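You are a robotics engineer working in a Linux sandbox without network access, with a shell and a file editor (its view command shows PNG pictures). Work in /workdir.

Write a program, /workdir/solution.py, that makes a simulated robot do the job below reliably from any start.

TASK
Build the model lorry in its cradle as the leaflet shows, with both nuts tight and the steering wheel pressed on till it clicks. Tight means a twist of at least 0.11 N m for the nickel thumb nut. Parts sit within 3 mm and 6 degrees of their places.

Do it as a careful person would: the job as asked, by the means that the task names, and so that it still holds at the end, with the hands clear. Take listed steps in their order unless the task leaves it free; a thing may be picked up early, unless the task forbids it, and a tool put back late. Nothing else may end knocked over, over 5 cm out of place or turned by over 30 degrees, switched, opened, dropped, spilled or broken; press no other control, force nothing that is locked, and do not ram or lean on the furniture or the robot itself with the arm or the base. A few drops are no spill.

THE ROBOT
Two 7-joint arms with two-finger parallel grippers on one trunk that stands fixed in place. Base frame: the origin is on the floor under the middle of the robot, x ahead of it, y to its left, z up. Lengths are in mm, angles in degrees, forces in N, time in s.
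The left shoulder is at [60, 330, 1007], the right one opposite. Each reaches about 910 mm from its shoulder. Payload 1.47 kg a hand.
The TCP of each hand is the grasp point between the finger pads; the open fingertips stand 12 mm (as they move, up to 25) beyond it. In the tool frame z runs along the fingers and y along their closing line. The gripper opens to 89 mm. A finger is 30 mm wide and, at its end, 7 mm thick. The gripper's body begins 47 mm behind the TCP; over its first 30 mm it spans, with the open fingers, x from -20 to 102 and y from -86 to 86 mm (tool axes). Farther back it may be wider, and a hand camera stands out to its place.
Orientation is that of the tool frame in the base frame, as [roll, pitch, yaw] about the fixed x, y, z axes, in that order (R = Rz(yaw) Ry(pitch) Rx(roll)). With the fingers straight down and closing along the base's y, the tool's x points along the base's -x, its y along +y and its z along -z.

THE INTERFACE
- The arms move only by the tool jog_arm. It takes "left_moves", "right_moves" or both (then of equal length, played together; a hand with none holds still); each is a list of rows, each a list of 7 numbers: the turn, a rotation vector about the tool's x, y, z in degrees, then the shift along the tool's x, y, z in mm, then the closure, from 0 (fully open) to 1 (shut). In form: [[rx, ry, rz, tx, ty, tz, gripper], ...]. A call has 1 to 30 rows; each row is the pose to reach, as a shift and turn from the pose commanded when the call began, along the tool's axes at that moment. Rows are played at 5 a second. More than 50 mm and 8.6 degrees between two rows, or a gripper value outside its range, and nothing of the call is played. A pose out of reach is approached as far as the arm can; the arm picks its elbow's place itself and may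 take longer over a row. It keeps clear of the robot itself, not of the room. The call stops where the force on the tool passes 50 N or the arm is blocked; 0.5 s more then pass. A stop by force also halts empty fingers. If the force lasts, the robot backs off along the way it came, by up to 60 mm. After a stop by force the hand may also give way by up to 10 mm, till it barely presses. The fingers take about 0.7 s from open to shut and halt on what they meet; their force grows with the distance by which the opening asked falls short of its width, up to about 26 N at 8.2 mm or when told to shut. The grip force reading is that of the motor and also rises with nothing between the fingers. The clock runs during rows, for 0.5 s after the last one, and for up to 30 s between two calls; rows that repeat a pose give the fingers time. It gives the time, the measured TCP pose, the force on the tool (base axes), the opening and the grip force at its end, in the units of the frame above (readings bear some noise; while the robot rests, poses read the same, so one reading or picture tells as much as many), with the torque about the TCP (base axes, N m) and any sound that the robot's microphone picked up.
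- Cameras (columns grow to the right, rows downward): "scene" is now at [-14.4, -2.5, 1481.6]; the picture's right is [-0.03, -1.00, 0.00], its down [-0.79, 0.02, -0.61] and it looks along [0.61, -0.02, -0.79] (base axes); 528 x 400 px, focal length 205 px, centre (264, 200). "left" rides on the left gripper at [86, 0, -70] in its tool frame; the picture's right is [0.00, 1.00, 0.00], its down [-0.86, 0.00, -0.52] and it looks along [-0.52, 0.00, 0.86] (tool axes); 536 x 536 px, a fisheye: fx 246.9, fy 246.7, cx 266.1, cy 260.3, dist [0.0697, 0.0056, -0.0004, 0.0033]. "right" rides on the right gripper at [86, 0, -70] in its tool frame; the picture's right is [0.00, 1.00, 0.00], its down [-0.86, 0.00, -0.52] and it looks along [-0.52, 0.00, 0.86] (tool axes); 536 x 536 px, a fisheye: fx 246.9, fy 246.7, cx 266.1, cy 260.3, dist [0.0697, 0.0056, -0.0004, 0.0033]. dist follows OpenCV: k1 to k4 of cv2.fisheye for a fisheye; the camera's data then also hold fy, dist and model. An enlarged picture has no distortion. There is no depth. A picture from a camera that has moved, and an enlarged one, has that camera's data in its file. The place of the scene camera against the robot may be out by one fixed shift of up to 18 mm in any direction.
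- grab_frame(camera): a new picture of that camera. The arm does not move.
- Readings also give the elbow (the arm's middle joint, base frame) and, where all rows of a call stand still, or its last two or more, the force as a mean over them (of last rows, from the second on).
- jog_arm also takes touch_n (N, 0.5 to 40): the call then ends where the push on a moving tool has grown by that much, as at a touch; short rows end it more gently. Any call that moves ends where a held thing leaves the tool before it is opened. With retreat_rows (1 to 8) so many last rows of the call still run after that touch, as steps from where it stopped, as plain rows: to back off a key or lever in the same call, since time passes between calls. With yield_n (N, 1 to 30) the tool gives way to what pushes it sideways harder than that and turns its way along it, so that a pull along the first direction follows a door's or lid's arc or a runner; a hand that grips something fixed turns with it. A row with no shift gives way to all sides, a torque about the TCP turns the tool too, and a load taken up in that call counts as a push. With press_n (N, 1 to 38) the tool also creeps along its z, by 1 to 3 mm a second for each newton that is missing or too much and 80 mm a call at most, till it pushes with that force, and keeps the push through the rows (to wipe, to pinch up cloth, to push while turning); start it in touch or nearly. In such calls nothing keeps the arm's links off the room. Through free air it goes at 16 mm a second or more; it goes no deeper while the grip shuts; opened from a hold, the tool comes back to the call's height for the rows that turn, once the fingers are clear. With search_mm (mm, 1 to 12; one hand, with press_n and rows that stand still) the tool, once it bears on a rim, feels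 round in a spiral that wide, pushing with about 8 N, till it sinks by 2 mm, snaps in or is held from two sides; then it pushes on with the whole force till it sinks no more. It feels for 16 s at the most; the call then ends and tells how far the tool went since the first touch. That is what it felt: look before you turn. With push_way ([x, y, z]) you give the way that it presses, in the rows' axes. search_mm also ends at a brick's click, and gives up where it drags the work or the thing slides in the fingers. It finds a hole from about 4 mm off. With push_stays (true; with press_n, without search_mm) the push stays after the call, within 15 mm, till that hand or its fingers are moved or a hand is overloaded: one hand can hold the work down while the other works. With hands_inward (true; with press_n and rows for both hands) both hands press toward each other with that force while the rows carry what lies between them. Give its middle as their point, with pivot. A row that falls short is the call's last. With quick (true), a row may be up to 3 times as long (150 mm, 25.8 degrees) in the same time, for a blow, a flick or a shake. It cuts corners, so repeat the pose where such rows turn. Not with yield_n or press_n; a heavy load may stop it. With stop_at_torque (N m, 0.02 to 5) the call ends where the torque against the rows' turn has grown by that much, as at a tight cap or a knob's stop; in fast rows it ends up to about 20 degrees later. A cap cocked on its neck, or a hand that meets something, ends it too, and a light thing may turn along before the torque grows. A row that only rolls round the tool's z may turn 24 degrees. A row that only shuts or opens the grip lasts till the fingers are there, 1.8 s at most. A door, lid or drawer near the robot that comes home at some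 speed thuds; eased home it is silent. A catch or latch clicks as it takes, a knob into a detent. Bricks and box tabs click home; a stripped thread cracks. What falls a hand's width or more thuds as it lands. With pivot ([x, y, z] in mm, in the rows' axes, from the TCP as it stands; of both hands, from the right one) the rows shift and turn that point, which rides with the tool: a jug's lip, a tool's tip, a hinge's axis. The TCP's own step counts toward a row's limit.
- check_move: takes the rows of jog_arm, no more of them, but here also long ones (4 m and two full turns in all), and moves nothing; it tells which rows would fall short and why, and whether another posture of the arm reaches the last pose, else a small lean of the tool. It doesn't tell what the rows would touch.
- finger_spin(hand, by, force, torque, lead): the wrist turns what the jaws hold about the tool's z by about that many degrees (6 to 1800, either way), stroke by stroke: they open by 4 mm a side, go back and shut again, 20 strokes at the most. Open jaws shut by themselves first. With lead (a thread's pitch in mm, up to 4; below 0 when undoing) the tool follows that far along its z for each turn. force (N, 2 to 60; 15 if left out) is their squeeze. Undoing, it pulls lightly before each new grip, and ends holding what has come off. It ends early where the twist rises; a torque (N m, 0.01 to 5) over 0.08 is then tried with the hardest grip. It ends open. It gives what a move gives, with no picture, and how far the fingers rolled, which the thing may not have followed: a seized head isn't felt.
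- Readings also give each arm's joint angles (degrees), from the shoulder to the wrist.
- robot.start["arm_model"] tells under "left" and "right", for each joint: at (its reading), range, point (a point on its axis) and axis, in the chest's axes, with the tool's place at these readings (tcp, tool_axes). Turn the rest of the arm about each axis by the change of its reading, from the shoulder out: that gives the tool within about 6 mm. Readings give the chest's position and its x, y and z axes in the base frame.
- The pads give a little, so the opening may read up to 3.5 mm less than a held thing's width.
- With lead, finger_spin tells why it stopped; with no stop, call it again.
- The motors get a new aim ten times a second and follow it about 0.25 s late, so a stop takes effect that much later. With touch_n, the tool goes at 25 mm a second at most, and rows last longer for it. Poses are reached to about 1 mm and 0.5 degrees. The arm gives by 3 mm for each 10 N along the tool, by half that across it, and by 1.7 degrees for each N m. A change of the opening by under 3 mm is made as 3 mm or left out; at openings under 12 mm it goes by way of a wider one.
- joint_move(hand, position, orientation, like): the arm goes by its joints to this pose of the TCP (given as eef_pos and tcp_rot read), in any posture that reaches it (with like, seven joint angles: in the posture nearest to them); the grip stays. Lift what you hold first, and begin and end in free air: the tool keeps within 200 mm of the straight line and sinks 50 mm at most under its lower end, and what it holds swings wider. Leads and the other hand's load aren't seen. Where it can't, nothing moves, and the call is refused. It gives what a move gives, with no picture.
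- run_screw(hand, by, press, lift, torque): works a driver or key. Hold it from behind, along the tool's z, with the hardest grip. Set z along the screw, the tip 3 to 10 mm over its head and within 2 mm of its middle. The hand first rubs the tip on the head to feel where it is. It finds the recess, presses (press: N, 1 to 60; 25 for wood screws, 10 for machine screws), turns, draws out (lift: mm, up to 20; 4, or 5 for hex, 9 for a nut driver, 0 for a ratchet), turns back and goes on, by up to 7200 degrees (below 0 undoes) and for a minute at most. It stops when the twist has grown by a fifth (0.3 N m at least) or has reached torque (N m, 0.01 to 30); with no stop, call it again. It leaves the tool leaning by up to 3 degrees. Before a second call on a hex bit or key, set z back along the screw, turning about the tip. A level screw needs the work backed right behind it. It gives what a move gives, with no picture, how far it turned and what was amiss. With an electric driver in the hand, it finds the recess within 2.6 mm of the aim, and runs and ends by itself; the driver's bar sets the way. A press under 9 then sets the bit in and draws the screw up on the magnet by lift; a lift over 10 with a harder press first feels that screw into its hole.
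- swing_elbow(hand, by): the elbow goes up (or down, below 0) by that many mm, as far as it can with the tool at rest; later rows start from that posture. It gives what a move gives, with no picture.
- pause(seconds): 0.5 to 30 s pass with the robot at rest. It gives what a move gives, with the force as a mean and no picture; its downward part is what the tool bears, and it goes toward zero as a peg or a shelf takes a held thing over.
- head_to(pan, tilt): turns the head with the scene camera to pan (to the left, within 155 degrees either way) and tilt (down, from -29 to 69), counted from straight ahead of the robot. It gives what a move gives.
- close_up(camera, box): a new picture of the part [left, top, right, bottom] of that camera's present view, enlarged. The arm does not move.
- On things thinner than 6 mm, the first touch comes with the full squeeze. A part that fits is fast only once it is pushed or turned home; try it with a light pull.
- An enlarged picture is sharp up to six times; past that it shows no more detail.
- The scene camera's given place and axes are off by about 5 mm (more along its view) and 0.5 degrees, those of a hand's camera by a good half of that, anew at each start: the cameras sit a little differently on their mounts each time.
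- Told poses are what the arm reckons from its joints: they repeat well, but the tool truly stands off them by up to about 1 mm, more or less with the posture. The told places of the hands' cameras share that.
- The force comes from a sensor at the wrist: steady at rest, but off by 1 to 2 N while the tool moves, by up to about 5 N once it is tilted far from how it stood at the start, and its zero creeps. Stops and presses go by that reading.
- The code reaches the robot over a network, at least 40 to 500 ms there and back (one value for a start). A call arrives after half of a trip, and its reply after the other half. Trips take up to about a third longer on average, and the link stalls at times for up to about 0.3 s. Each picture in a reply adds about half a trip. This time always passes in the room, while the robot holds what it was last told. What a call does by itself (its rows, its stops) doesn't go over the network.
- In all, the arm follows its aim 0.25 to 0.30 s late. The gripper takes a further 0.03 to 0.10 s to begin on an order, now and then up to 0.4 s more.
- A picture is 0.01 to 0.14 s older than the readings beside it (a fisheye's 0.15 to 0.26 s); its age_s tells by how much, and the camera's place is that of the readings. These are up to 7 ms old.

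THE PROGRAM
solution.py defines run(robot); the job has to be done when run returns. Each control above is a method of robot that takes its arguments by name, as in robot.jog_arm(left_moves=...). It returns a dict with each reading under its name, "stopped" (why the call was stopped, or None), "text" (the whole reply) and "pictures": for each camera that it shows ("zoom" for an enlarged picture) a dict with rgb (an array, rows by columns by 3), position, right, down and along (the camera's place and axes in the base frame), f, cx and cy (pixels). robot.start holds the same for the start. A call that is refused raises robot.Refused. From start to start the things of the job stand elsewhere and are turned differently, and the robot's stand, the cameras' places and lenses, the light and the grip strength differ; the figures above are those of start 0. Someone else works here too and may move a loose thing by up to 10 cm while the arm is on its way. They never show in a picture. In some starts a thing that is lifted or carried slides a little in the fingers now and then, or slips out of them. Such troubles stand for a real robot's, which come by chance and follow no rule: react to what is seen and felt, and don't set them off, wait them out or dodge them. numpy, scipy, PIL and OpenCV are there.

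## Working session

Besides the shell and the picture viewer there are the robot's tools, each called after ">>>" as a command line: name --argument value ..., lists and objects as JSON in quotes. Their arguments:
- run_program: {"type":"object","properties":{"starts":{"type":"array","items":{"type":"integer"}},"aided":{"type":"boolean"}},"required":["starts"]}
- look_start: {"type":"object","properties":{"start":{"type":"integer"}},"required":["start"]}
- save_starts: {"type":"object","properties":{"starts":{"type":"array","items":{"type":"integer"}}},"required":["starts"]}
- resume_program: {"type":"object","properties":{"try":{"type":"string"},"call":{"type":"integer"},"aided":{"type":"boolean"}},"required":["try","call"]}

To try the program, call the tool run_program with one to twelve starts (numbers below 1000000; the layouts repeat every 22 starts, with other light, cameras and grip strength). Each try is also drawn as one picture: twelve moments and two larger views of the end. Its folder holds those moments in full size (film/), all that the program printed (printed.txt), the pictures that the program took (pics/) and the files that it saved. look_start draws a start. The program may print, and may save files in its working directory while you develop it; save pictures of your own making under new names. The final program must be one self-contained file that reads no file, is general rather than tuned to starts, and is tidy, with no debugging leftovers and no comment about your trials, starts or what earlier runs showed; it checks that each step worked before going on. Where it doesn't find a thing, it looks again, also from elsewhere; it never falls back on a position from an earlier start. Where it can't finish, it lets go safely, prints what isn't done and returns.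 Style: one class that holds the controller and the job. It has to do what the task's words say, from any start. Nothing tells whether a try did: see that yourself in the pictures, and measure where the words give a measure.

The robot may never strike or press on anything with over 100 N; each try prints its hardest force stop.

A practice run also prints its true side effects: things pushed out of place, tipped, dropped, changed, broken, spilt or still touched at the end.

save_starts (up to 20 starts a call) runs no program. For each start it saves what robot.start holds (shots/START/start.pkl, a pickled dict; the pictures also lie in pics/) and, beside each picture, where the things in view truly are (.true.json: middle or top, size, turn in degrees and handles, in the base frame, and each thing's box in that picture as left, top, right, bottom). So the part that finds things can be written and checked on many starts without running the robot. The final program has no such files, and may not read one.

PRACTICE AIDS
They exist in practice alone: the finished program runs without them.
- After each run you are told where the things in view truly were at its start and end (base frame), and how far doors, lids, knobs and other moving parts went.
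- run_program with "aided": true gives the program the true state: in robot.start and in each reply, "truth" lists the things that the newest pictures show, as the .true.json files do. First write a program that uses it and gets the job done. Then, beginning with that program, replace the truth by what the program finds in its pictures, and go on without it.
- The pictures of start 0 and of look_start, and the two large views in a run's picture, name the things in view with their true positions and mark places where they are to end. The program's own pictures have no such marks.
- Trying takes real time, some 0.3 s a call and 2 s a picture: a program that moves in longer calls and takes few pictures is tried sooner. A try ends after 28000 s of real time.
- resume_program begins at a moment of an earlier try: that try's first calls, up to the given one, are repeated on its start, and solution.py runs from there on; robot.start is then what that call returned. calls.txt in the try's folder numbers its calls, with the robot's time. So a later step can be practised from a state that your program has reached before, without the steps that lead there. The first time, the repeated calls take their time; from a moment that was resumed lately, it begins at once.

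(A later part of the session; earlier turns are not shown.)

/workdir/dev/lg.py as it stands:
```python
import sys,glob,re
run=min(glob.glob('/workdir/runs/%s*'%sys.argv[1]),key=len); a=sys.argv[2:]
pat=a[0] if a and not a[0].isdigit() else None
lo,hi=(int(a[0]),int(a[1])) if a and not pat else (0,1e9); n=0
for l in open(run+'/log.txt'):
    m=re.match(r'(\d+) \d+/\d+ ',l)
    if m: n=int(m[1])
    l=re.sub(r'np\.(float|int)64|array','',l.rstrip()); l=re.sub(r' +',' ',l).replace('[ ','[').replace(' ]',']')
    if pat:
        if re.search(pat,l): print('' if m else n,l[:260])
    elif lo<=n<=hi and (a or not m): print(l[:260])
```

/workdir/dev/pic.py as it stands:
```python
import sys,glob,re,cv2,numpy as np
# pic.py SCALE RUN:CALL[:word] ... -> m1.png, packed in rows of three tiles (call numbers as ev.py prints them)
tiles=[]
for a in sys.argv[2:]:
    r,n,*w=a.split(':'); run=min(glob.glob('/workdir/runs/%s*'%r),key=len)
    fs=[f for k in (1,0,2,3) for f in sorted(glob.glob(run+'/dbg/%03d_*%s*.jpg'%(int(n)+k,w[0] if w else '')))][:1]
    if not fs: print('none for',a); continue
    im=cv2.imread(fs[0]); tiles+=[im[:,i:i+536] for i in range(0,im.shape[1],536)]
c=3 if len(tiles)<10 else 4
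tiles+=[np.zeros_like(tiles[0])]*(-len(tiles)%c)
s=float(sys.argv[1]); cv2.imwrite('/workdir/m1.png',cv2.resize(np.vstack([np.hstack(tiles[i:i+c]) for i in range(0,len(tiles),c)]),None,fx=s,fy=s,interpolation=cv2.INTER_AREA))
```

```bash
cd /workdir; python3 dev/ev.py 049_start18 | grep -a -E 'SETBACK|INJECT|locate|board|grasp' | grep -a -v placed | sed -n '/plan end board/,$p' | cut -c1-170 | head -120
```

```text
415 plan end board (right, c2.6 w1, tip, [0, 0, 21], [89.64, 0, 0], [1.78, -0, 0], goal 0 room 13.3) (+1)
419 refit end board [0.83 0.83 0.83] [-1.36 -0.11 -0.01] -0.25
419 plan end board (right, c2.4 w1, tip, [0, 0, 21], [89.39, 0, 0], [1.78, -0, 0], goal 0 room 13.3) 
425 grasp [-0.11 -0.68 0.42]
427 INJECT end board height 49.0 w 0.0
428 SETBACK the end board slipped out of the fingers
431 search end board [[515.9, -525.02, 753.88], [464.52, -353.0, 773.54]]
440 locate end board 0.86 [515.49 -524.83 749.72] 68.39
440 plan end board (right, c14.4 w41, tip, [-0, 6.51, -4.91], [-0.65, 1.61, -0.04], [-88.22, 70, 0], goal 0 room 2.8) 
443 refit end board [0.91 0.91 0.91] [-0.27 -0.22 0.04] 0.22
443 plan end board (right, c13.7 w41, tip, [-0, 6.51, -4.91], [-0.43, 1.61, -0.04], [-88.22, 70, 0], goal 0 room 3.1) 
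449 grasp [-0.29 -0.43 0.72]
459 plan end board (right, c2.7 w1, tip, [0, 0, 21], [-90.36, -0, -0], [1.65, -0, 0], goal 0 room 7.8) 
462 refit end board [0.49 0.8 0.8] [-1.98 -0.37 -0.05] -0.14
462 plan end board (right, c2.6 w1, tip, [0, 0, 21], [-90.5, -0, -0], [1.65, -0, 0], goal 0 room 9.4) 
468 grasp [0.52 0.43 0.42]
471 SETBACK the end board slipped out of the fingers
474 search end board [[517.54, -471.48, 753.43]]
483 locate end board 1.02 [518.57 -473.97 745.03] 90.0
486 plan end board (right, c24.9 w41, tip, [-0, 9.86, 11.83], [43.17, 40, 0], [91.47, -50, 0], goal 0 room 1.6) 
489 refit end board [0.88 0.88 0.88] [0.12 0.46 -0.1] 0.13
489 plan end board (right, c25.0 w41, tip, [0, -11.69, 12.38], [43.3, 50, 0], [91.47, -40, 0], goal 0 room 1.4) 
497 SETBACK the fingers missed the end board
500 search end board [[512.26, -458.06, 749.91], [428.26, -506.76, 749.54], [467.13, -472.73, 753.6]]
509 locate end board 1.07 [511.4 -457.21 740.28] 90.0
512 plan end board (right, c14.6 w28, tip, [21.8, 3.08, 14], [-57.93, -10, -0], [-57.93, -10, 0], goal 4 room 5.7) (+3)
515 refit end board [1 1 1] [-0.34 0.37 -0.01] 0.09
515 plan end board (right, c14.5 w28, tip, [21.8, 3.08, 14], [-57.84, -10, -0], [-57.93, -10, 0], goal 4 room 6.0) 
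523 SETBACK the fingers missed the end board
526 search end board [[516.51, -452.7, 749.92], [434.21, -509.12, 749.56], [470.42, -368.24, 775.72]]
535 locate end board 1.12 [515.61 -452.38 740.28] 90.0
538 plan end board (right, c16.7 w28, tip, [-15.73, -2.9, 14], [130.81, 10, 0], [130.81, 10, 0], goal 0 room 1.8) (+3)
541 refit end board [0.99 0.99 0.99] [0.32 0.35 -0.01] 0.11
541 plan end board (right, c16.2 w28, tip, [-15.73, 2.9, 14], [130.93, 10, 0], [130.81, 10, 0], goal 0 room 1.8) 
547 grasp [0.47 -0.02 -0.42]
556 search end board [[540.72, -349.67, 749.92], [479.14, -514.72, 752.28], [444.2, -550.62, 751.87]]
565 locate end board 1.1 [539.6 -350.16 740.28] 90.0
568 plan end board (right, c16.8 w28, tip, [19.32, -5.4, 14], [-48.99, 20, -0], [41.01, 20, -0], goal 2 room 4.5) (+3)
575 refit end board [0.95 0.95 0.95] [0.49 0 -0.11] -0.0
575 plan end board (right, c17.2 w28, tip, [19.32, -5.4, 14], [-48.99, 20, -0], [41.01, 20, -0], goal 2 room 4.1) 
581 grasp [0.97 0.46 -0.35]
590 search end board [[548.51, -189.34, 749.92], [470.13, -314.08, 790.22]]
599 locate end board 1.11 [548.04 -190.23 740.28] 90.0
602 plan end board (right, c16.9 w28, tip, [13, -5.23, 14], [41.07, 20, 0], [-48.93, 20, 0], goal 6 room 3.8) (+3)
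605 refit end board [0.96 0.96 0.96] [0.09 -0.3 -0.06] -0.03
605 plan end board (right, c17.2 w28, tip, [-17.15, -5.5, 14], [41.04, 20, 0], [-48.93, 20, -0], goal 2 room 2.6) 
611 grasp [0.05 -0.39 -0.56]
620 search end board [[540.35, -348.84, 749.92], [478.44, -515.64, 752.56], [443.35, -553.58, 748.25]]
629 locate end board 1.11 [539.6 -348.57 740.28] 90.0
632 plan end board (right, c16.7 w28, tip, [19.32, -5.4, 14], [-48.9, 20, -0], [41.1, 20, -0], goal 2 room 5.2) (+3)
635 refit end board [0.97 0.97 0.97] [-0 -0.04 -0.1] -0.04
635 plan end board (right, c17.2 w28, tip, [19.32, -5.4, 14], [-48.94, 20, -0], [41.1, 20, -0], goal 2 room 5.2) 
641 grasp [0.5 0.6 -0.23]
650 search end board [[547.28, -188.97, 749.92], [472.64, -328.09, 782.79]]
659 locate end board 1.06 [546.81 -189.16 740.28] 90.0
662 plan end board (right, c15.4 w28, tip, [-9.65, 2.85, 14], [-138.66, -10, 0], [131.34, -10, 0], goal 6 room 2.5) (+3)
665 refit end board [0.98 0.98 0.98] [0.33 0.7 0.05] 0.05
665 plan end board (right, c14.7 w28, tip, [-9.65, 2.85, 14], [-138.61, -10, 0], [131.34, -10, 0], goal 6 room 2.2) 
671 grasp [-0.26 0.19 -0.07]
681 search end board [[468.92, -115.5, 749.92], [208.56, -30.26, 747.71]]
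690 locate end board 1.11 [468.42 -116.39 740.28] 90.0
693 plan end board (right, c24.3 w41, tip, [-0, 9.86, 11.83], [41.22, 40, -0], [91.51, -50, 0], goal 0 room 2.1) 
700 refit end board [0.93 0.93 0.93] [0.45 0.25 -0.02] 0.08
700 plan end board (right, c24.3 w41, tip, [-0, 9.86, 11.83], [41.3, 40, -0], [91.51, -50, 0], goal 0 room 2.6) 
706 grasp [0.06 0.35 -0.69]
708 SETBACK the end board slipped out of the fingers
711 search end board [[467.66, -117.38, 749.92]]
720 locate end board 1.1 [467.4 -117.56 740.28] 90.0
723 plan end board (right, c24.1 w28, tip, [-7.75, -11.73, 14], [-54.25, 50, -0], [179.64, -40, -0], goal 0 room 17.9) (+2)
726 refit end board [0.95 0.95 0.95] [0.55 -0.79 -0.01] -0.11
726 plan end board (right, c24.0 w28, tip, [-7.75, -11.73, 14], [-54.36, 50, -0], [179.64, -40, -0], goal 0 room 18.5) 
732 grasp [0.79 1.79 -0.34]
734 SETBACK the end board slipped out of the fingers
737 search end board [[460.88, -107.51, 749.91], [207.68, -33.24, 747.72]]
746 locate end board 1.09 [460.33 -107.49 740.28] 90.0
749 plan end board (right, c24.3 w41, tip, [-0, 9.86, 11.83], [35.17, 40, -0], [91.59, -50, 0], goal 0 room 5.1) 
752 refit end board [0.93 0.93 0.93] [0.52 -0.02 -0.06] 0.03
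752 plan end board (right, c24.5 w41, tip, [-0, 9.86, 11.83], [35.2, 40, -0], [91.59, -50, 0], goal 0 room 5.4) 
758 grasp [-0.01 -0.37 -0.68]
769 plan side board (right, c1.8 w1, tip, [-0, 0, 8], [89.64, 0, 0], [-87.3, -0, 0], goal 0 room 12.3) (+1)
776 refit side board [0.03 0.04 0.06] [-17.83 -25.5 -0.01] -7.9
776 SETBACK the side board is not where it was
780 search side board [[439.75, -501.25, 749.78], [464.69, -353.34, 773.6]]
789 locate side board 0.42 [468.4 -524.58 757.8] 0.0
798 locate side board 0.38 [468.52 -524.91 757.47] 0.0
804 plan side board (right, c2.0 w1, tip, [-0, 0, 8], [46.26, -0, -0], [-88.18, -0, 0], goal 0 room 20.0) 
807 refit side board [0.53 0.53 0.53] [0.08 -0.05 -0.12] -0.08
807 plan side board (right, c1.8 w1, tip, [-0, 0, 8], [46.18, -0, -0], [-88.18, -0, 0], goal 0 room 20.0) 
813 grasp [-0.59 0.09 0.12]
815 SETBACK the side board slipped out of the fingers
818 search board holder [[490.78, -543.2, 749.88], [215.0, -631.2, 747.72], [398.76, -526.05, 749.73]]
827 locate board holder 0.57 [481.13 -536.75 741.38] 0.0
827 plan side board (right, c1.8 w1, tip, [-0, 0, 8], [-134.41, 0, -0], [-88.18, -0, 0], goal 0 room 12.3) (+1)
830 refit side board [0.37 0.44 0.44] [-6.98 -2.48 -0.05] 0.0
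830 plan side board (right, c1.8 w1, tip, [-0, 0, 8], [-134.4, 0, -0], [-88.18, -0, 0], goal 0 room 12.3) 
836 grasp [0.18 0.7 0.18]
851 plan side board (right, c2.0 w1, tip, [-0, 0, 8], [-134.41, 0, -0], [-88.31, -0, 0], goal 0 room 12.3) 
854 refit side board [0.11 0.21 0.23] [-0.44 -12.02 0.04] 0.09
854 SETBACK the side board is not where it was
858 search board holder [[486.42, -539.01, 749.9], [214.84, -629.36, 747.69], [563.65, -547.39, 749.52]]
867 locate board holder 0.64 [479.34 -535.49 741.38] 0.0
867 plan side board (right, c1.8 w1, tip, [-0, 0, 8], [-134.41, -0, 0], [-88.31, -0, 0], goal 0 room 12.3) 
874 refit side board [0.06 -0.01 0.2] [8.86 -10.4 -0.01] 0.06
874 SETBACK the side board is not where it was
878 search side board [[478.15, -531.98, 749.91]]
887 locate side board 0.57 [476.9 -532.9 749.5] 67.41
896 plan side board None 
899 search board holder [[459.5, -486.5, 748.74], [615.27, -187.56, 748.32], [220.21, -88.29, 747.38]]
908 locate board holder 0.62 [479.31 -535.58 741.38] 0.0
908 plan side board None (+7)
908 SETBACK no hold suits the side board
912 search side board [[477.44, -532.24, 753.33]]
921 locate side board 0.87 [477 -532.96 749.75] 65.87
930 plan side board None (+8)
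930 SETBACK no hold suits the side board
934 search side board [[477.52, -532.75, 753.33]]
943 locate side board 0.85 [476.76 -532.94 749.55] 67.46
952 plan side board None (+8)
952 SETBACK no hold suits the side board
956 search side board [[477.52, -531.86, 753.34]]
```

```bash
cd /workdir; python3 dev/pic.py 0.6 049_start18:440:locate 049_start18:462:refit 049_start18:489:refit 049_start18:515:refit 049_start18:776:refit 049_start18:798:locate 049_start18:827:locate 049_start18:921:locate; python3 dev/lg.py 049_start18 449 472 | cut -c1-170
```

```text
449 581/1028 jog_a r 2 [534.9, -525.1, 775.6] [-179.7, -1.7, -0.6] w 41.9 F [0.3, 0.0, 0.1] [-1, 26, -22, 120, 18, 36, -34]
grasp [-0.29 -0.43 0.72] [-0.34 -0.09 -0.17] 41.9
450 582/1030 jog_a r 3 [534.9, -524.8, 821.4] [-179.7, -1.7, -0.6] w 41.9 F [0.0, 0.2, 0.0] [0, 20, -24, 119, 14, 42, -32]
451 585/1035 jog_a r 20 [432.4, -343.2, 855.7] [179.9, -69.8, -88.2] w 41.9 F [0.4, -0.2, 0.5] [19, 20, 12, 130, -58, 88, 156]
 truth in hand [-21.6 -0.3 24.17] tilt 179
 apparent 0.35
 hand end board [0.78 0.79] [-0.51 0.12 -0.06] [-0.01 0.07 0.01]
 lorry 0.6 [-0.46 -0.51 0.5] [0. 0. 0.01]
error [1.46 -46.41] [-0.02 -0.04 0.]
453 587/1037 jog_a r 2 [432.4, -343.5, 867.2] [179.8, -69.8, -88.1] w 41.9 F [0.3, 0.1, 0.1] [19, 19, 12, 130, -58, 89, 154]
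454 588/1039 jog_a r 6 [433.4, -389.9, 858.2] [179.9, -69.8, -88.1] w 41.9 F [0.5, 0.0, 0.6] [16, 17, 8, 135, -63, 84, 155]
 truth in hand [-21.14 -0.18 24.03] tilt 179
 apparent 1.85
 hand end board [0.75 0.59] [-0.09 -0.06 0.04] [-0.01 0.06 0.01]
 lorry 0.59 [0.07 0.13 0.22] [0.01 -0.01 0.]
error [0.14 0.12] [0.05 -0.02 0.01]
456 590/1042 jog_a r 2 [433.7, -389.7, 856.0] [179.9, -69.8, -88.1] w 41.9 F [0.5, 0.0, 0.6] [16, 17, 8, 135, -63, 84, 155]
hover [-0.16 -0.08] [-0.07 -0.03 0.01]
457 593/1047 jog_a r 21 {'touch_n': 2} [433.3, -389.8, 837.0] [179.9, -69.9, -88.2] w 41.9 F [0.5, 0.0, 1.2] [16, 20, 8, 134, -64, 83, 157] stopped in row 21 (right hand)
down 0.1 [-0.24 -0.02 0.36]
458 594/1048 jog_a r 2 [433.2, -389.8, 837.1] [179.9, -69.8, -88.2] w 49.9 F [0.5, 0.0, 0.5] [16, 20, 8, 134, -64, 83, 157]
459 594/1050 jog_a r 2 [433.1, -389.9, 868.0] [180.0, -69.8, -88.2] w 49.9 F [0.4, -0.1, 0.3] [16, 15, 8, 135, -62, 85, 153]
 lorry 0.68 [0.13 -0.1 0.3] [0. -0. -0.14]
 placed end board [0.82 0.82 0.8 0.76]
 sits [0.33 0.13 -0.03] [0.45 0.09 -0.21] aside 0.4 rise 0.0
plan end board ('right', 'c2.7 w1', 'tip', ([0., 0., 21.]), ([-90.36, -0. , -0.]), ([1.65, -0. , 0.]), 'goal 0 room 7.8')
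461 596/1052 jog_a r 2 [433.2, -389.7, 867.9] [179.9, -69.8, -88.2] w 49.9 F [0.4, 0.2, 0.4] [16, 15, 8, 135, -62, 85, 153]
462 597/1056 jog_a r 14 [506.9, -504.8, 815.1] [179.7, 0.0, -90.3] w 12.8 F [0.5, 0.1, 0.1] [-20, 15, -1, 125, 0, 40, 69]
 refit end board [0.49 0.8 0.8] [-1.98 -0.37 -0.05] -0.14
plan end board ('right', 'c2.6 w1', 'tip', ([0., 0., 21.]), ([-90.5, -0. , -0.]), ([1.65, -0. , 0.]), 'goal 0 room 9.4')
464 599/1059 jog_a r 2 [506.9, -504.8, 815.1] [179.7, 0.0, -90.3] w 12.8 F [0.3, 0.3, 0.1] [-20, 15, -1, 125, 0, 40, 69]
465 599/1061 jog_a r 6 [565.7, -524.7, 805.1] [-179.7, 0.2, -90.3] w 18.9 F [0.1, 0.2, 0.3] [-20, 26, -1, 111, 1, 43, 68]
466 600/1063 jog_a r 2 {'touch_n': 3} [565.4, -524.7, 795.6] [179.7, 0.0, -90.3] w 18.9 F [0.2, 0.3, 0.1] [-20, 27, -1, 111, 1, 42, 69]
467 600/1064 jog_a r 3 {'touch_n': 3} [565.5, -524.7, 790.2] [-179.6, 0.1, -90.3] w 18.9 F [0.2, 0.0, 0.0] [-20, 27, -1, 112, 1, 41, 68]
468 601/1066 jog_a r 2 [565.4, -524.7, 790.1] [-179.6, 0.1, -90.3] w 1.9 F [0.4, 0.1, -0.1] [-20, 27, -1, 112, 1, 41, 68]
grasp [0.52 0.43 0.42] [-0.4 0.1 0.2] 1.9
469 602/1068 jog_a r 3 [565.3, -525.0, 835.9] [-179.6, 0.1, -90.3] w 1.9 F [0.3, 0.2, -0.1] [-20, 22, -1, 110, 1, 47, 68]
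470 603/1070 jog_a r 17 [455.1, -386.8, 880.0] [-179.7, -0.2, -33.5] w 0.0 F [0.7, 0.0, 0.0] [-15, -7, 6, 140, 1, 46, 24] stopped in row 10 (right hand): the held thing l
471 604/1072 jog_a r 2 [455.0, -386.7, 879.9] [-179.7, -0.2, -33.4] w 12.8 F [0.2, 0.2, -0.1] [-15, -7, 6, 140, 1, 46, 24]
SETBACK the end board slipped out of the fingers
472 604/1073 jog_a r 2 [455.4, -386.9, 910.5] [-179.7, -0.3, -33.4] w 12.8 F [0.2, 0.0, -0.1] [-15, -10, 6, 137, 2, 52, 24]
```

View /workdir/m1.png

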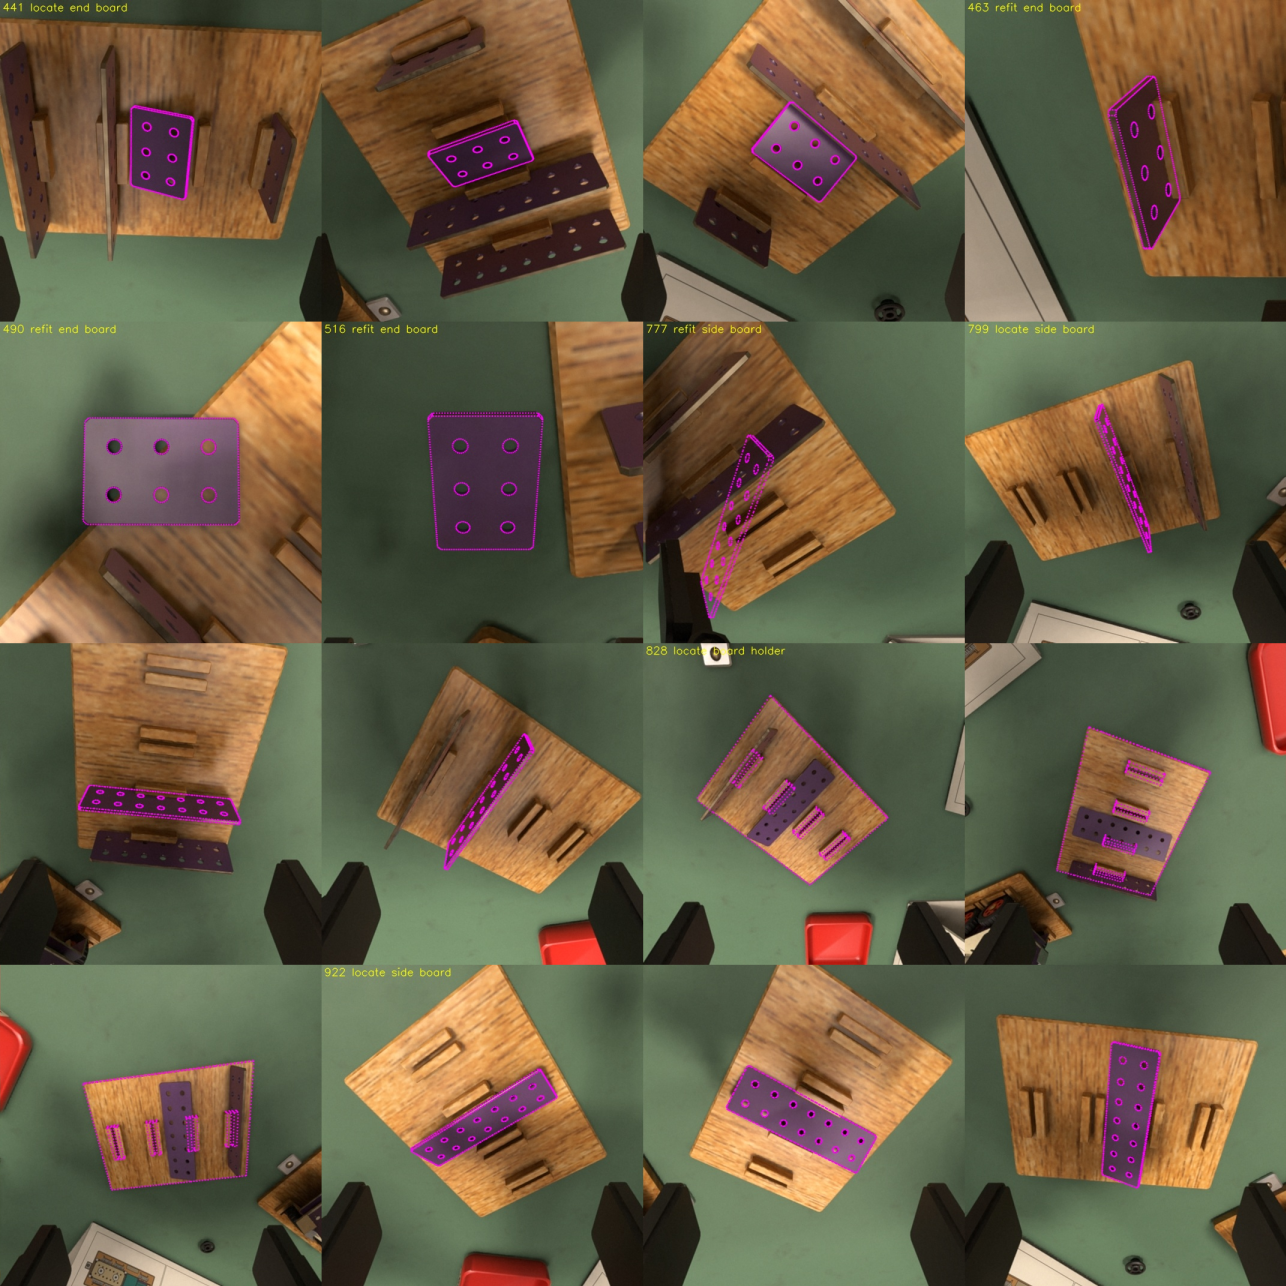

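```bash
cd /workdir; python3 dev/pic.py 0.7 049_start18:474:search 049_start18:483:locate; grep -a -i -E 'someone|moved|side eff|holder' runs/049_start18/printed.txt | head; ls runs/049_start18; python3 dev/lg.py 049_start18 472 526 | grep -a -v -E 'plan|sits|lorry'| cut -c1-150
```

```text
calls.txt
dbg
film
film.png
log.txt
pics
printed.txt
solution.py
state_000.pkl
state_063.pkl
state_078.pkl
state_082.pkl
state_100.pkl
state_1019.pkl
state_106.pkl
state_118.pkl
state_157.pkl
state_172.pkl
state_176.pkl
state_191.pkl
state_195.pkl
state_208.pkl
state_223.pkl
state_234.pkl
state_249.pkl
state_264.pkl
state_268.pkl
state_286.pkl
state_293.pkl
state_353.pkl
state_371.pkl
state_376.pkl
state_417.pkl
state_429.pkl
state_441.pkl
state_456.pkl
state_460.pkl
state_472.pkl
state_487.pkl
state_498.pkl
state_513.pkl
state_524.pkl
state_539.pkl
state_554.pkl
state_569.pkl
state_588.pkl
state_603.pkl
state_618.pkl
state_633.pkl
state_648.pkl
state_663.pkl
state_679.pkl
state_694.pkl
state_709.pkl
state_724.pkl
state_735.pkl
state_750.pkl
state_766.pkl
state_770.pkl
state_778.pkl
state_805.pkl
state_816.pkl
state_828.pkl
state_844.pkl
state_852.pkl
state_856.pkl
state_868.pkl
state_876.pkl
state_897.pkl
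state_910.pkl
state_931.pkl
state_932.pkl
state_953.pkl
state_954.pkl
state_975.pkl
state_976.pkl
state_997.pkl
state_998.pkl
survey.pkl
472 604/1073 jog_a r 2 [455.4, -386.9, 910.5] [-179.7, -0.3, -33.4] w 12.8 F [0.2, 0.0, -0.1] [-15, -10, 6, 137, 2, 52, 24]
473 604/1075 jog_a r 2 [454.9, -386.5, 910.0] [-179.7, -0.2, -33.4] w 12.8 F [0.5, 0.3, 0.0] [-15, -10, 6, 137, 2, 52, 24]
474 605/1077 jog_a r 8 [390.7, -377.4, 998.9] [179.9, -15.3, -8.1] w 12.8 F [0.3, 0.2, -0.1] [-9, -41, 1, 151, 1, 54, 0]
 search end board [[517.54, -471.48, 753.43]]
476 607/1079 jog_a r 2 [390.9, -377.4, 998.8] [179.9, -15.3, -8.1] w 12.8 F [0.2, 0.1, 0.1] [-9, -41, 1, 151, 1, 54, 0]
477 608/1085 jog_a r 20 [516.6, -469.9, 827.9] [-179.8, -0.3, 109.4] w 88.8 F [0.3, 0.1, 0.1] [4, 14, -21, 125, 8, 42, -132]
479 609/1087 jog_a r 2 [516.6, -470.0, 827.9] [-179.8, -0.3, 109.4] w 88.8 F [0.3, 0.0, 0.1] [4, 14, -21, 125, 8, 42, -132]
480 610/1092 jog_a r 20 [517.5, -470.4, 828.2] [-179.8, -0.1, -5.2] w 88.8 F [0.3, 0.3, 0.1] [20, 16, -38, 125, 15, 43, -23]
482 612/1094 jog_a r 2 [517.4, -470.3, 828.2] [-179.8, -0.1, -5.1] w 88.8 F [0.3, 0.2, 0.1] [20, 16, -38, 125, 15, 43, -23]
483 613/1099 jog_a r 20 [517.3, -469.9, 828.6] [179.9, 0.1, -119.9] w 88.8 F [0.4, 0.1, 0.0] [37, 23, -57, 124, 28, 46, 83]
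 locate end board 1.02 [518.57 -473.97 745.03] 90.0
485 623/1108 jog_a r 2 [517.4, -469.9, 828.6] [179.9, 0.1, -119.9] w 88.8 F [0.3, 0.1, 0.2] [37, 23, -57, 124, 28, 46, 83]
486 624/1112 jog_a r 19 [433.9, -407.4, 883.2] [-179.8, 0.3, -11.5] w 88.8 F [0.5, 0.3, 0.2] [44, -17, -55, 142, -18, 50, 14]
 placed end board [0.61 0.61 0.6 0.52]
488 627/1116 jog_a r 2 [433.9, -407.4, 883.1] [-179.8, 0.3, -11.5] w 88.8 F [0.5, 0.2, 0.1] [44, -17, -55, 142, -18, 50, 14]
489 628/1120 jog_a r 14 [508.4, -482.0, 819.8] [179.3, -39.9, 43.8] w 65.6 F [0.2, 0.2, 0.0] [70, -55, -106, 138, -32, 24, -60]
 refit end board [0.88 0.88 0.88] [0.12 0.46 -0.1] 0.13
491 631/1123 jog_a r 2 [508.4, -482.1, 820.1] [179.3, -39.8, 43.8] w 65.6 F [0.0, 0.3, -0.1] [70, -55, -106, 138, -32, 24, -60]
492 631/1125 jog_a r 6 [506.4, -484.1, 779.4] [179.8, -50.2, 43.6] w 49.6 F [0.4, 0.4, 0.0] [69, -69, -113, 136, -34, 20, -70]
493 632/1127 jog_a r 2 {'touch_n': 3} [506.6, -484.3, 778.3] [179.8, -50.2, 43.7] w 49.6 F [0.2, 0.2, 0.3] [69, -69, -113, 136, -34, 20, -70]
494 632/1128 jog_a r 4 {'touch_n': 3} [506.6, -484.1, 771.8] [179.8, -50.2, 43.7] w 49.6 F [0.3, 0.5, -0.1] [70, -69, -114, 136, -34, 19, -71]
495 633/1130 jog_a r 2 [506.4, -484.1, 772.0] [179.8, -50.2, 43.6] w 1.6 F [-0.2, 0.2, 0.8] [70, -69, -114, 136, -34, 19, -71]
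496 633/1132 jog_a r 2 [506.4, -484.1, 772.0] [179.8, -50.2, 43.6] w 49.3 F [0.0, 0.2, 0.0] [70, -69, -114, 136, -34, 19, -71]
497 634/1133 jog_a r 2 [506.4, -484.7, 780.7] [179.8, -50.1, 43.5] w 49.3 F [0.0, 0.5, -0.2] [69, -69, -113, 136, -34, 20, -70]
SETBACK the fingers missed the end board
498 634/1135 jog_a r 2 [506.7, -484.5, 810.4] [179.8, -50.1, 43.5] w 49.3 F [0.3, 0.4, 0.2] [67, -67, -108, 138, -32, 22, -68]
499 634/1136 jog_a r 2 [506.6, -484.3, 810.3] [179.8, -50.2, 43.5] w 49.3 F [0.2, 0.4, 0.1] [66, -67, -108, 138, -32, 22, -68]
500 635/1140 jog_a r 14 [456.8, -454.1, 1000.0] [-179.7, -14.6, -17.2] w 49.3 F [0.5, 0.1, 0.1] [21, -27, -34, 137, -20, 52, 15]
 search end board [[512.26, -458.06, 749.91], [428.26, -506.76, 749.54], [467.13, -472.73, 753.6]]
502 637/1142 jog_a r 2 [456.8, -454.2, 1000.1] [-179.7, -14.6, -17.2] w 49.3 F [0.6, 0.2, 0.0] [21, -27, -34, 137, -20, 52, 15]
503 638/1148 jog_a r 21 [513.9, -457.9, 825.1] [-180.0, 0.1, -142.8] w 88.8 F [0.3, 0.3, 0.0] [15, 14, -31, 127, 11, 41, 119]
505 640/1150 jog_a r 2 [514.0, -458.0, 825.1] [-180.0, 0.1, -142.8] w 88.8 F [0.6, 0.3, 0.0] [15, 14, -31, 127, 11, 41, 119]
506 641/1154 jog_a r 20 [511.9, -457.4, 825.2] [179.8, 0.0, -27.9] w 88.8 F [0.3, 0.1, 0.1] [0, 12, -16, 128, 5, 40, 9]
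508 642/1156 jog_a r 2 [511.9, -457.4, 825.2] [179.8, 0.0, -27.9] w 88.8 F [0.4, 0.1, -0.2] [0, 12, -16, 128, 5, 40, 9]
509 644/1162 jog_a r 20 [513.2, -457.3, 825.5] [179.7, 0.0, 86.8] w 88.8 F [0.4, 0.3, -0.2] [-13, 12, -3, 128, 1, 40, -103]
 locate end board 1.07 [511.4 -457.21 740.28] 90.0
511 655/1172 jog_a r 2 [512.3, -457.2, 849.4] [179.7, 0.0, 86.8] w 88.8 F [0.3, 0.2, -0.3] [-13, 9, -3, 127, 1, 44, -103]
512 657/1177 jog_a r 18 [434.7, -405.9, 882.2] [179.9, 0.0, -11.3] w 88.8 F [0.2, 0.1, -0.3] [-10, -10, -2, 142, -1, 47, 0]
 placed end board [0.62 0.62 0.62 0.55]
514 661/1182 jog_a r 2 [434.6, -405.9, 882.1] [179.9, 0.0, -11.3] w 88.8 F [0.3, 0.3, -0.1] [-10, -10, -2, 142, -1, 47, 0]
515 662/1185 jog_a r 11 [502.1, -441.9, 813.3] [-179.8, 10.2, -58.1] w 52.0 F [0.1, 0.0, -0.2] [-13, 16, -4, 123, 11, 49, 34]
 refit end board [1. 1. 1.] [-0.34 0.37 -0.01] 0.09
517 666/1189 jog_a r 2 [502.1, -441.9, 813.4] [-179.8, 10.2, -58.1] w 52.0 F [0.3, 0.2, -0.2] [-13, 16, -4, 123, 11, 49, 34]
518 666/1191 jog_a r 5 [503.0, -441.6, 776.2] [179.8, 9.9, -57.7] w 38.7 F [0.3, 0.3, -0.1] [-12, 20, -4, 124, 11, 44, 33]
519 667/1192 jog_a r 2 {'touch_n': 3} [501.7, -442.0, 774.4] [179.8, 9.9, -57.7] w 38.7 F [0.1, 0.5, -0.1] [-12, 21, -4, 124, 11, 44, 32]
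520 667/1195 jog_a r 13 {'touch_n': 1.5} [502.3, -442.0, 770.3] [179.8, 9.9, -57.7] w 38.7 F [0.3, 0.5, 0.3] [-12, 21, -4, 124, 12, 43, 32] stopped in
521 668/1196 jog_a r 2 [502.3, -442.0, 770.3] [179.8, 9.9, -57.7] w 0.0 F [0.2, 0.3, -0.3] [-12, 21, -4, 124, 12, 43, 32]
522 669/1198 jog_a r 2 [502.3, -442.0, 770.3] [179.8, 9.9, -57.7] w 38.7 F [0.3, 0.3, -0.2] [-12, 21, -4, 124, 12, 43, 32]
523 669/1200 jog_a r 2 [500.7, -440.9, 776.3] [179.8, 9.9, -57.7] w 38.7 F [0.4, 0.3, -0.3] [-12, 20, -4, 124, 11, 44, 33]
SETBACK the fingers missed the end board
524 670/1201 jog_a r 2 [500.6, -440.9, 807.1] [180.0, 9.7, -57.6] w 38.7 F [0.3, 0.1, -0.2] [-12, 16, -5, 124, 10, 48, 34]
525 670/1202 jog_a r 2 [500.6, -440.9, 806.8] [180.0, 9.7, -57.6] w 38.7 F [0.4, 0.4, -0.2] [-12, 16, -5, 124, 10, 48, 34]
526 671/1206 jog_a r 11 [449.1, -438.5, 999.3] [180.0, -15.0, -15.7] w 38.7 F [0.1, 0.3, -0.1] [-8, -25, -7, 140, -4, 50, 4]
 search end board [[516.51, -452.7, 749.92], [434.21, -509.12, 749.56], [470.42, -368.24, 775.72]]
```

View /workdir/m1.png

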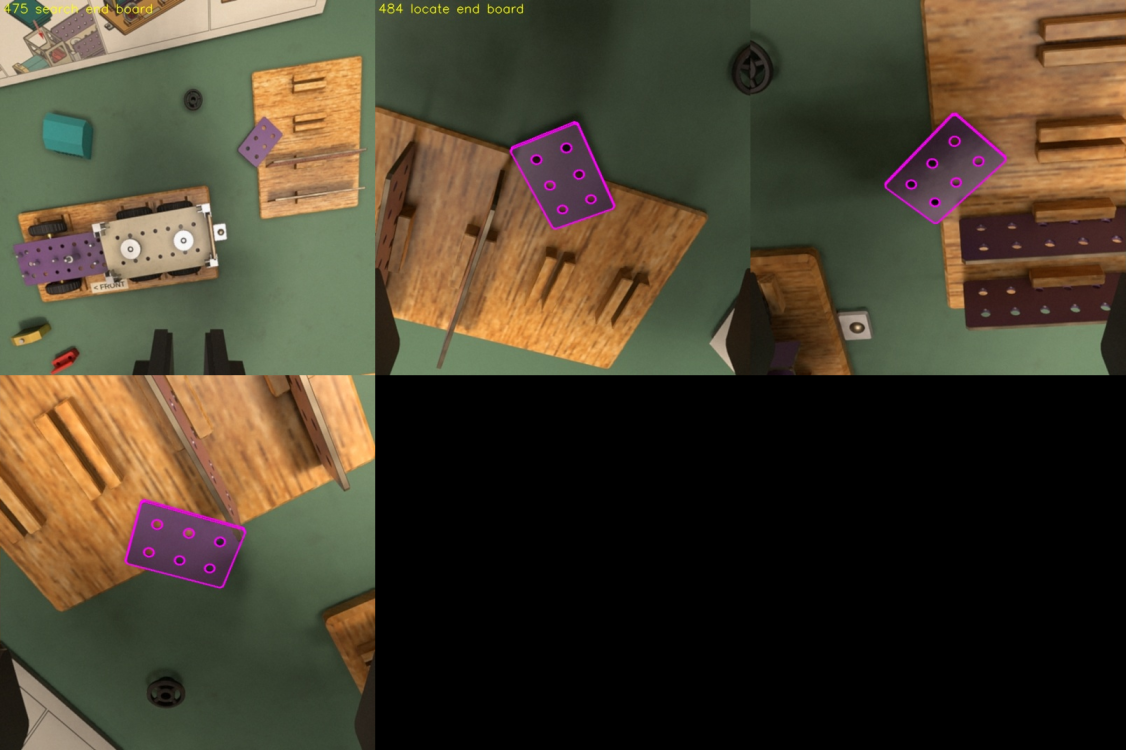

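```bash
cd /workdir; python3 dev/pic.py 0.6 049_start18:500:search 049_start18:526:search 049_start18:556:search 049_start18:620:search 049_start18:650:search 049_start18:737:search 049_start18:780:search 049_start18:818:search; python3 dev/lg.py 049_start18 768 816 | grep -a -v -E 'plan|sits|lorry'| cut -c1-150 | head -14
```

```text
768 995/1852 jog_a r 2 [430.1, -274.3, 822.3] [-180.0, 50.2, 91.8] w 50.4 F [-0.1, 0.4, 0.5] [153, -33, -116, 128, -63, 92, -17]
769 996/1854 jog_a r 2 [429.9, -274.1, 852.9] [179.9, 50.1, 91.8] w 50.4 F [0.0, 0.4, 0.5] [149, -29, -112, 128, -60, 93, -21]
 placed end board [0.73 0.66 0.4 0.4]
771 999/1857 jog_a r 2 [429.9, -274.2, 852.8] [179.9, 50.2, 91.8] w 50.4 F [0.1, 0.5, 0.8] [149, -29, -112, 128, -60, 93, -21]
772 1000/1862 jog_a r 17 [510.3, -262.7, 1069.0] [179.9, -0.1, 8.4] w 50.4 F [0.2, 0.5, 0.1] [85, -15, -68, 105, -14, 81, 12]
773 1001/1863 swing r 0 {'by': 400} [510.3, -262.6, 1068.7] [179.9, 0.0, 8.4] w 50.4 F [0.0, 0.7, -0.1] [72, -10, -59, 105, -8, 80, 7] {'right hand ou
774 1002/1866 joint r 0 [510.6, -262.6, 1068.5] [179.9, 0.0, 8.4] w 50.4 F [-0.3, 0.8, 0.1] [10, -5, -2, 105, 0, 79, 0]
unwound [72. -10. -59. 105. -8. 80. 7.] [10. -5. -2. 105. -0. 79. 0.]
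775 1002/1867 jog_a r 2 [510.6, -262.6, 1068.7] [179.9, 0.0, 8.4] w 50.4 F [-0.1, 0.7, 0.1] [10, -5, -2, 105, 0, 79, 0]
776 1003/1871 jog_a r 15 [434.3, -544.1, 813.5] [180.0, 0.0, 89.4] w 12.5 F [-0.1, 0.6, -0.1] [-5, 8, -24, 136, 6, 36, -124]
 refit side board [0.03 0.04 0.06] [-17.83 -25.5 -0.01] -7.9
SETBACK the side board is not where it was
778 1005/1873 jog_a r 2 [434.5, -543.8, 843.8] [179.9, 0.0, 89.4] w 12.5 F [-0.2, 0.7, -0.3] [-5, 4, -25, 135, 3, 41, -121]
779 1005/1875 jog_a r 2 [434.3, -543.7, 843.6] [179.9, 0.0, 89.4] w 12.5 F [-0.4, 0.6, -0.2] [-5, 4, -25, 135, 3, 41, -121]
```

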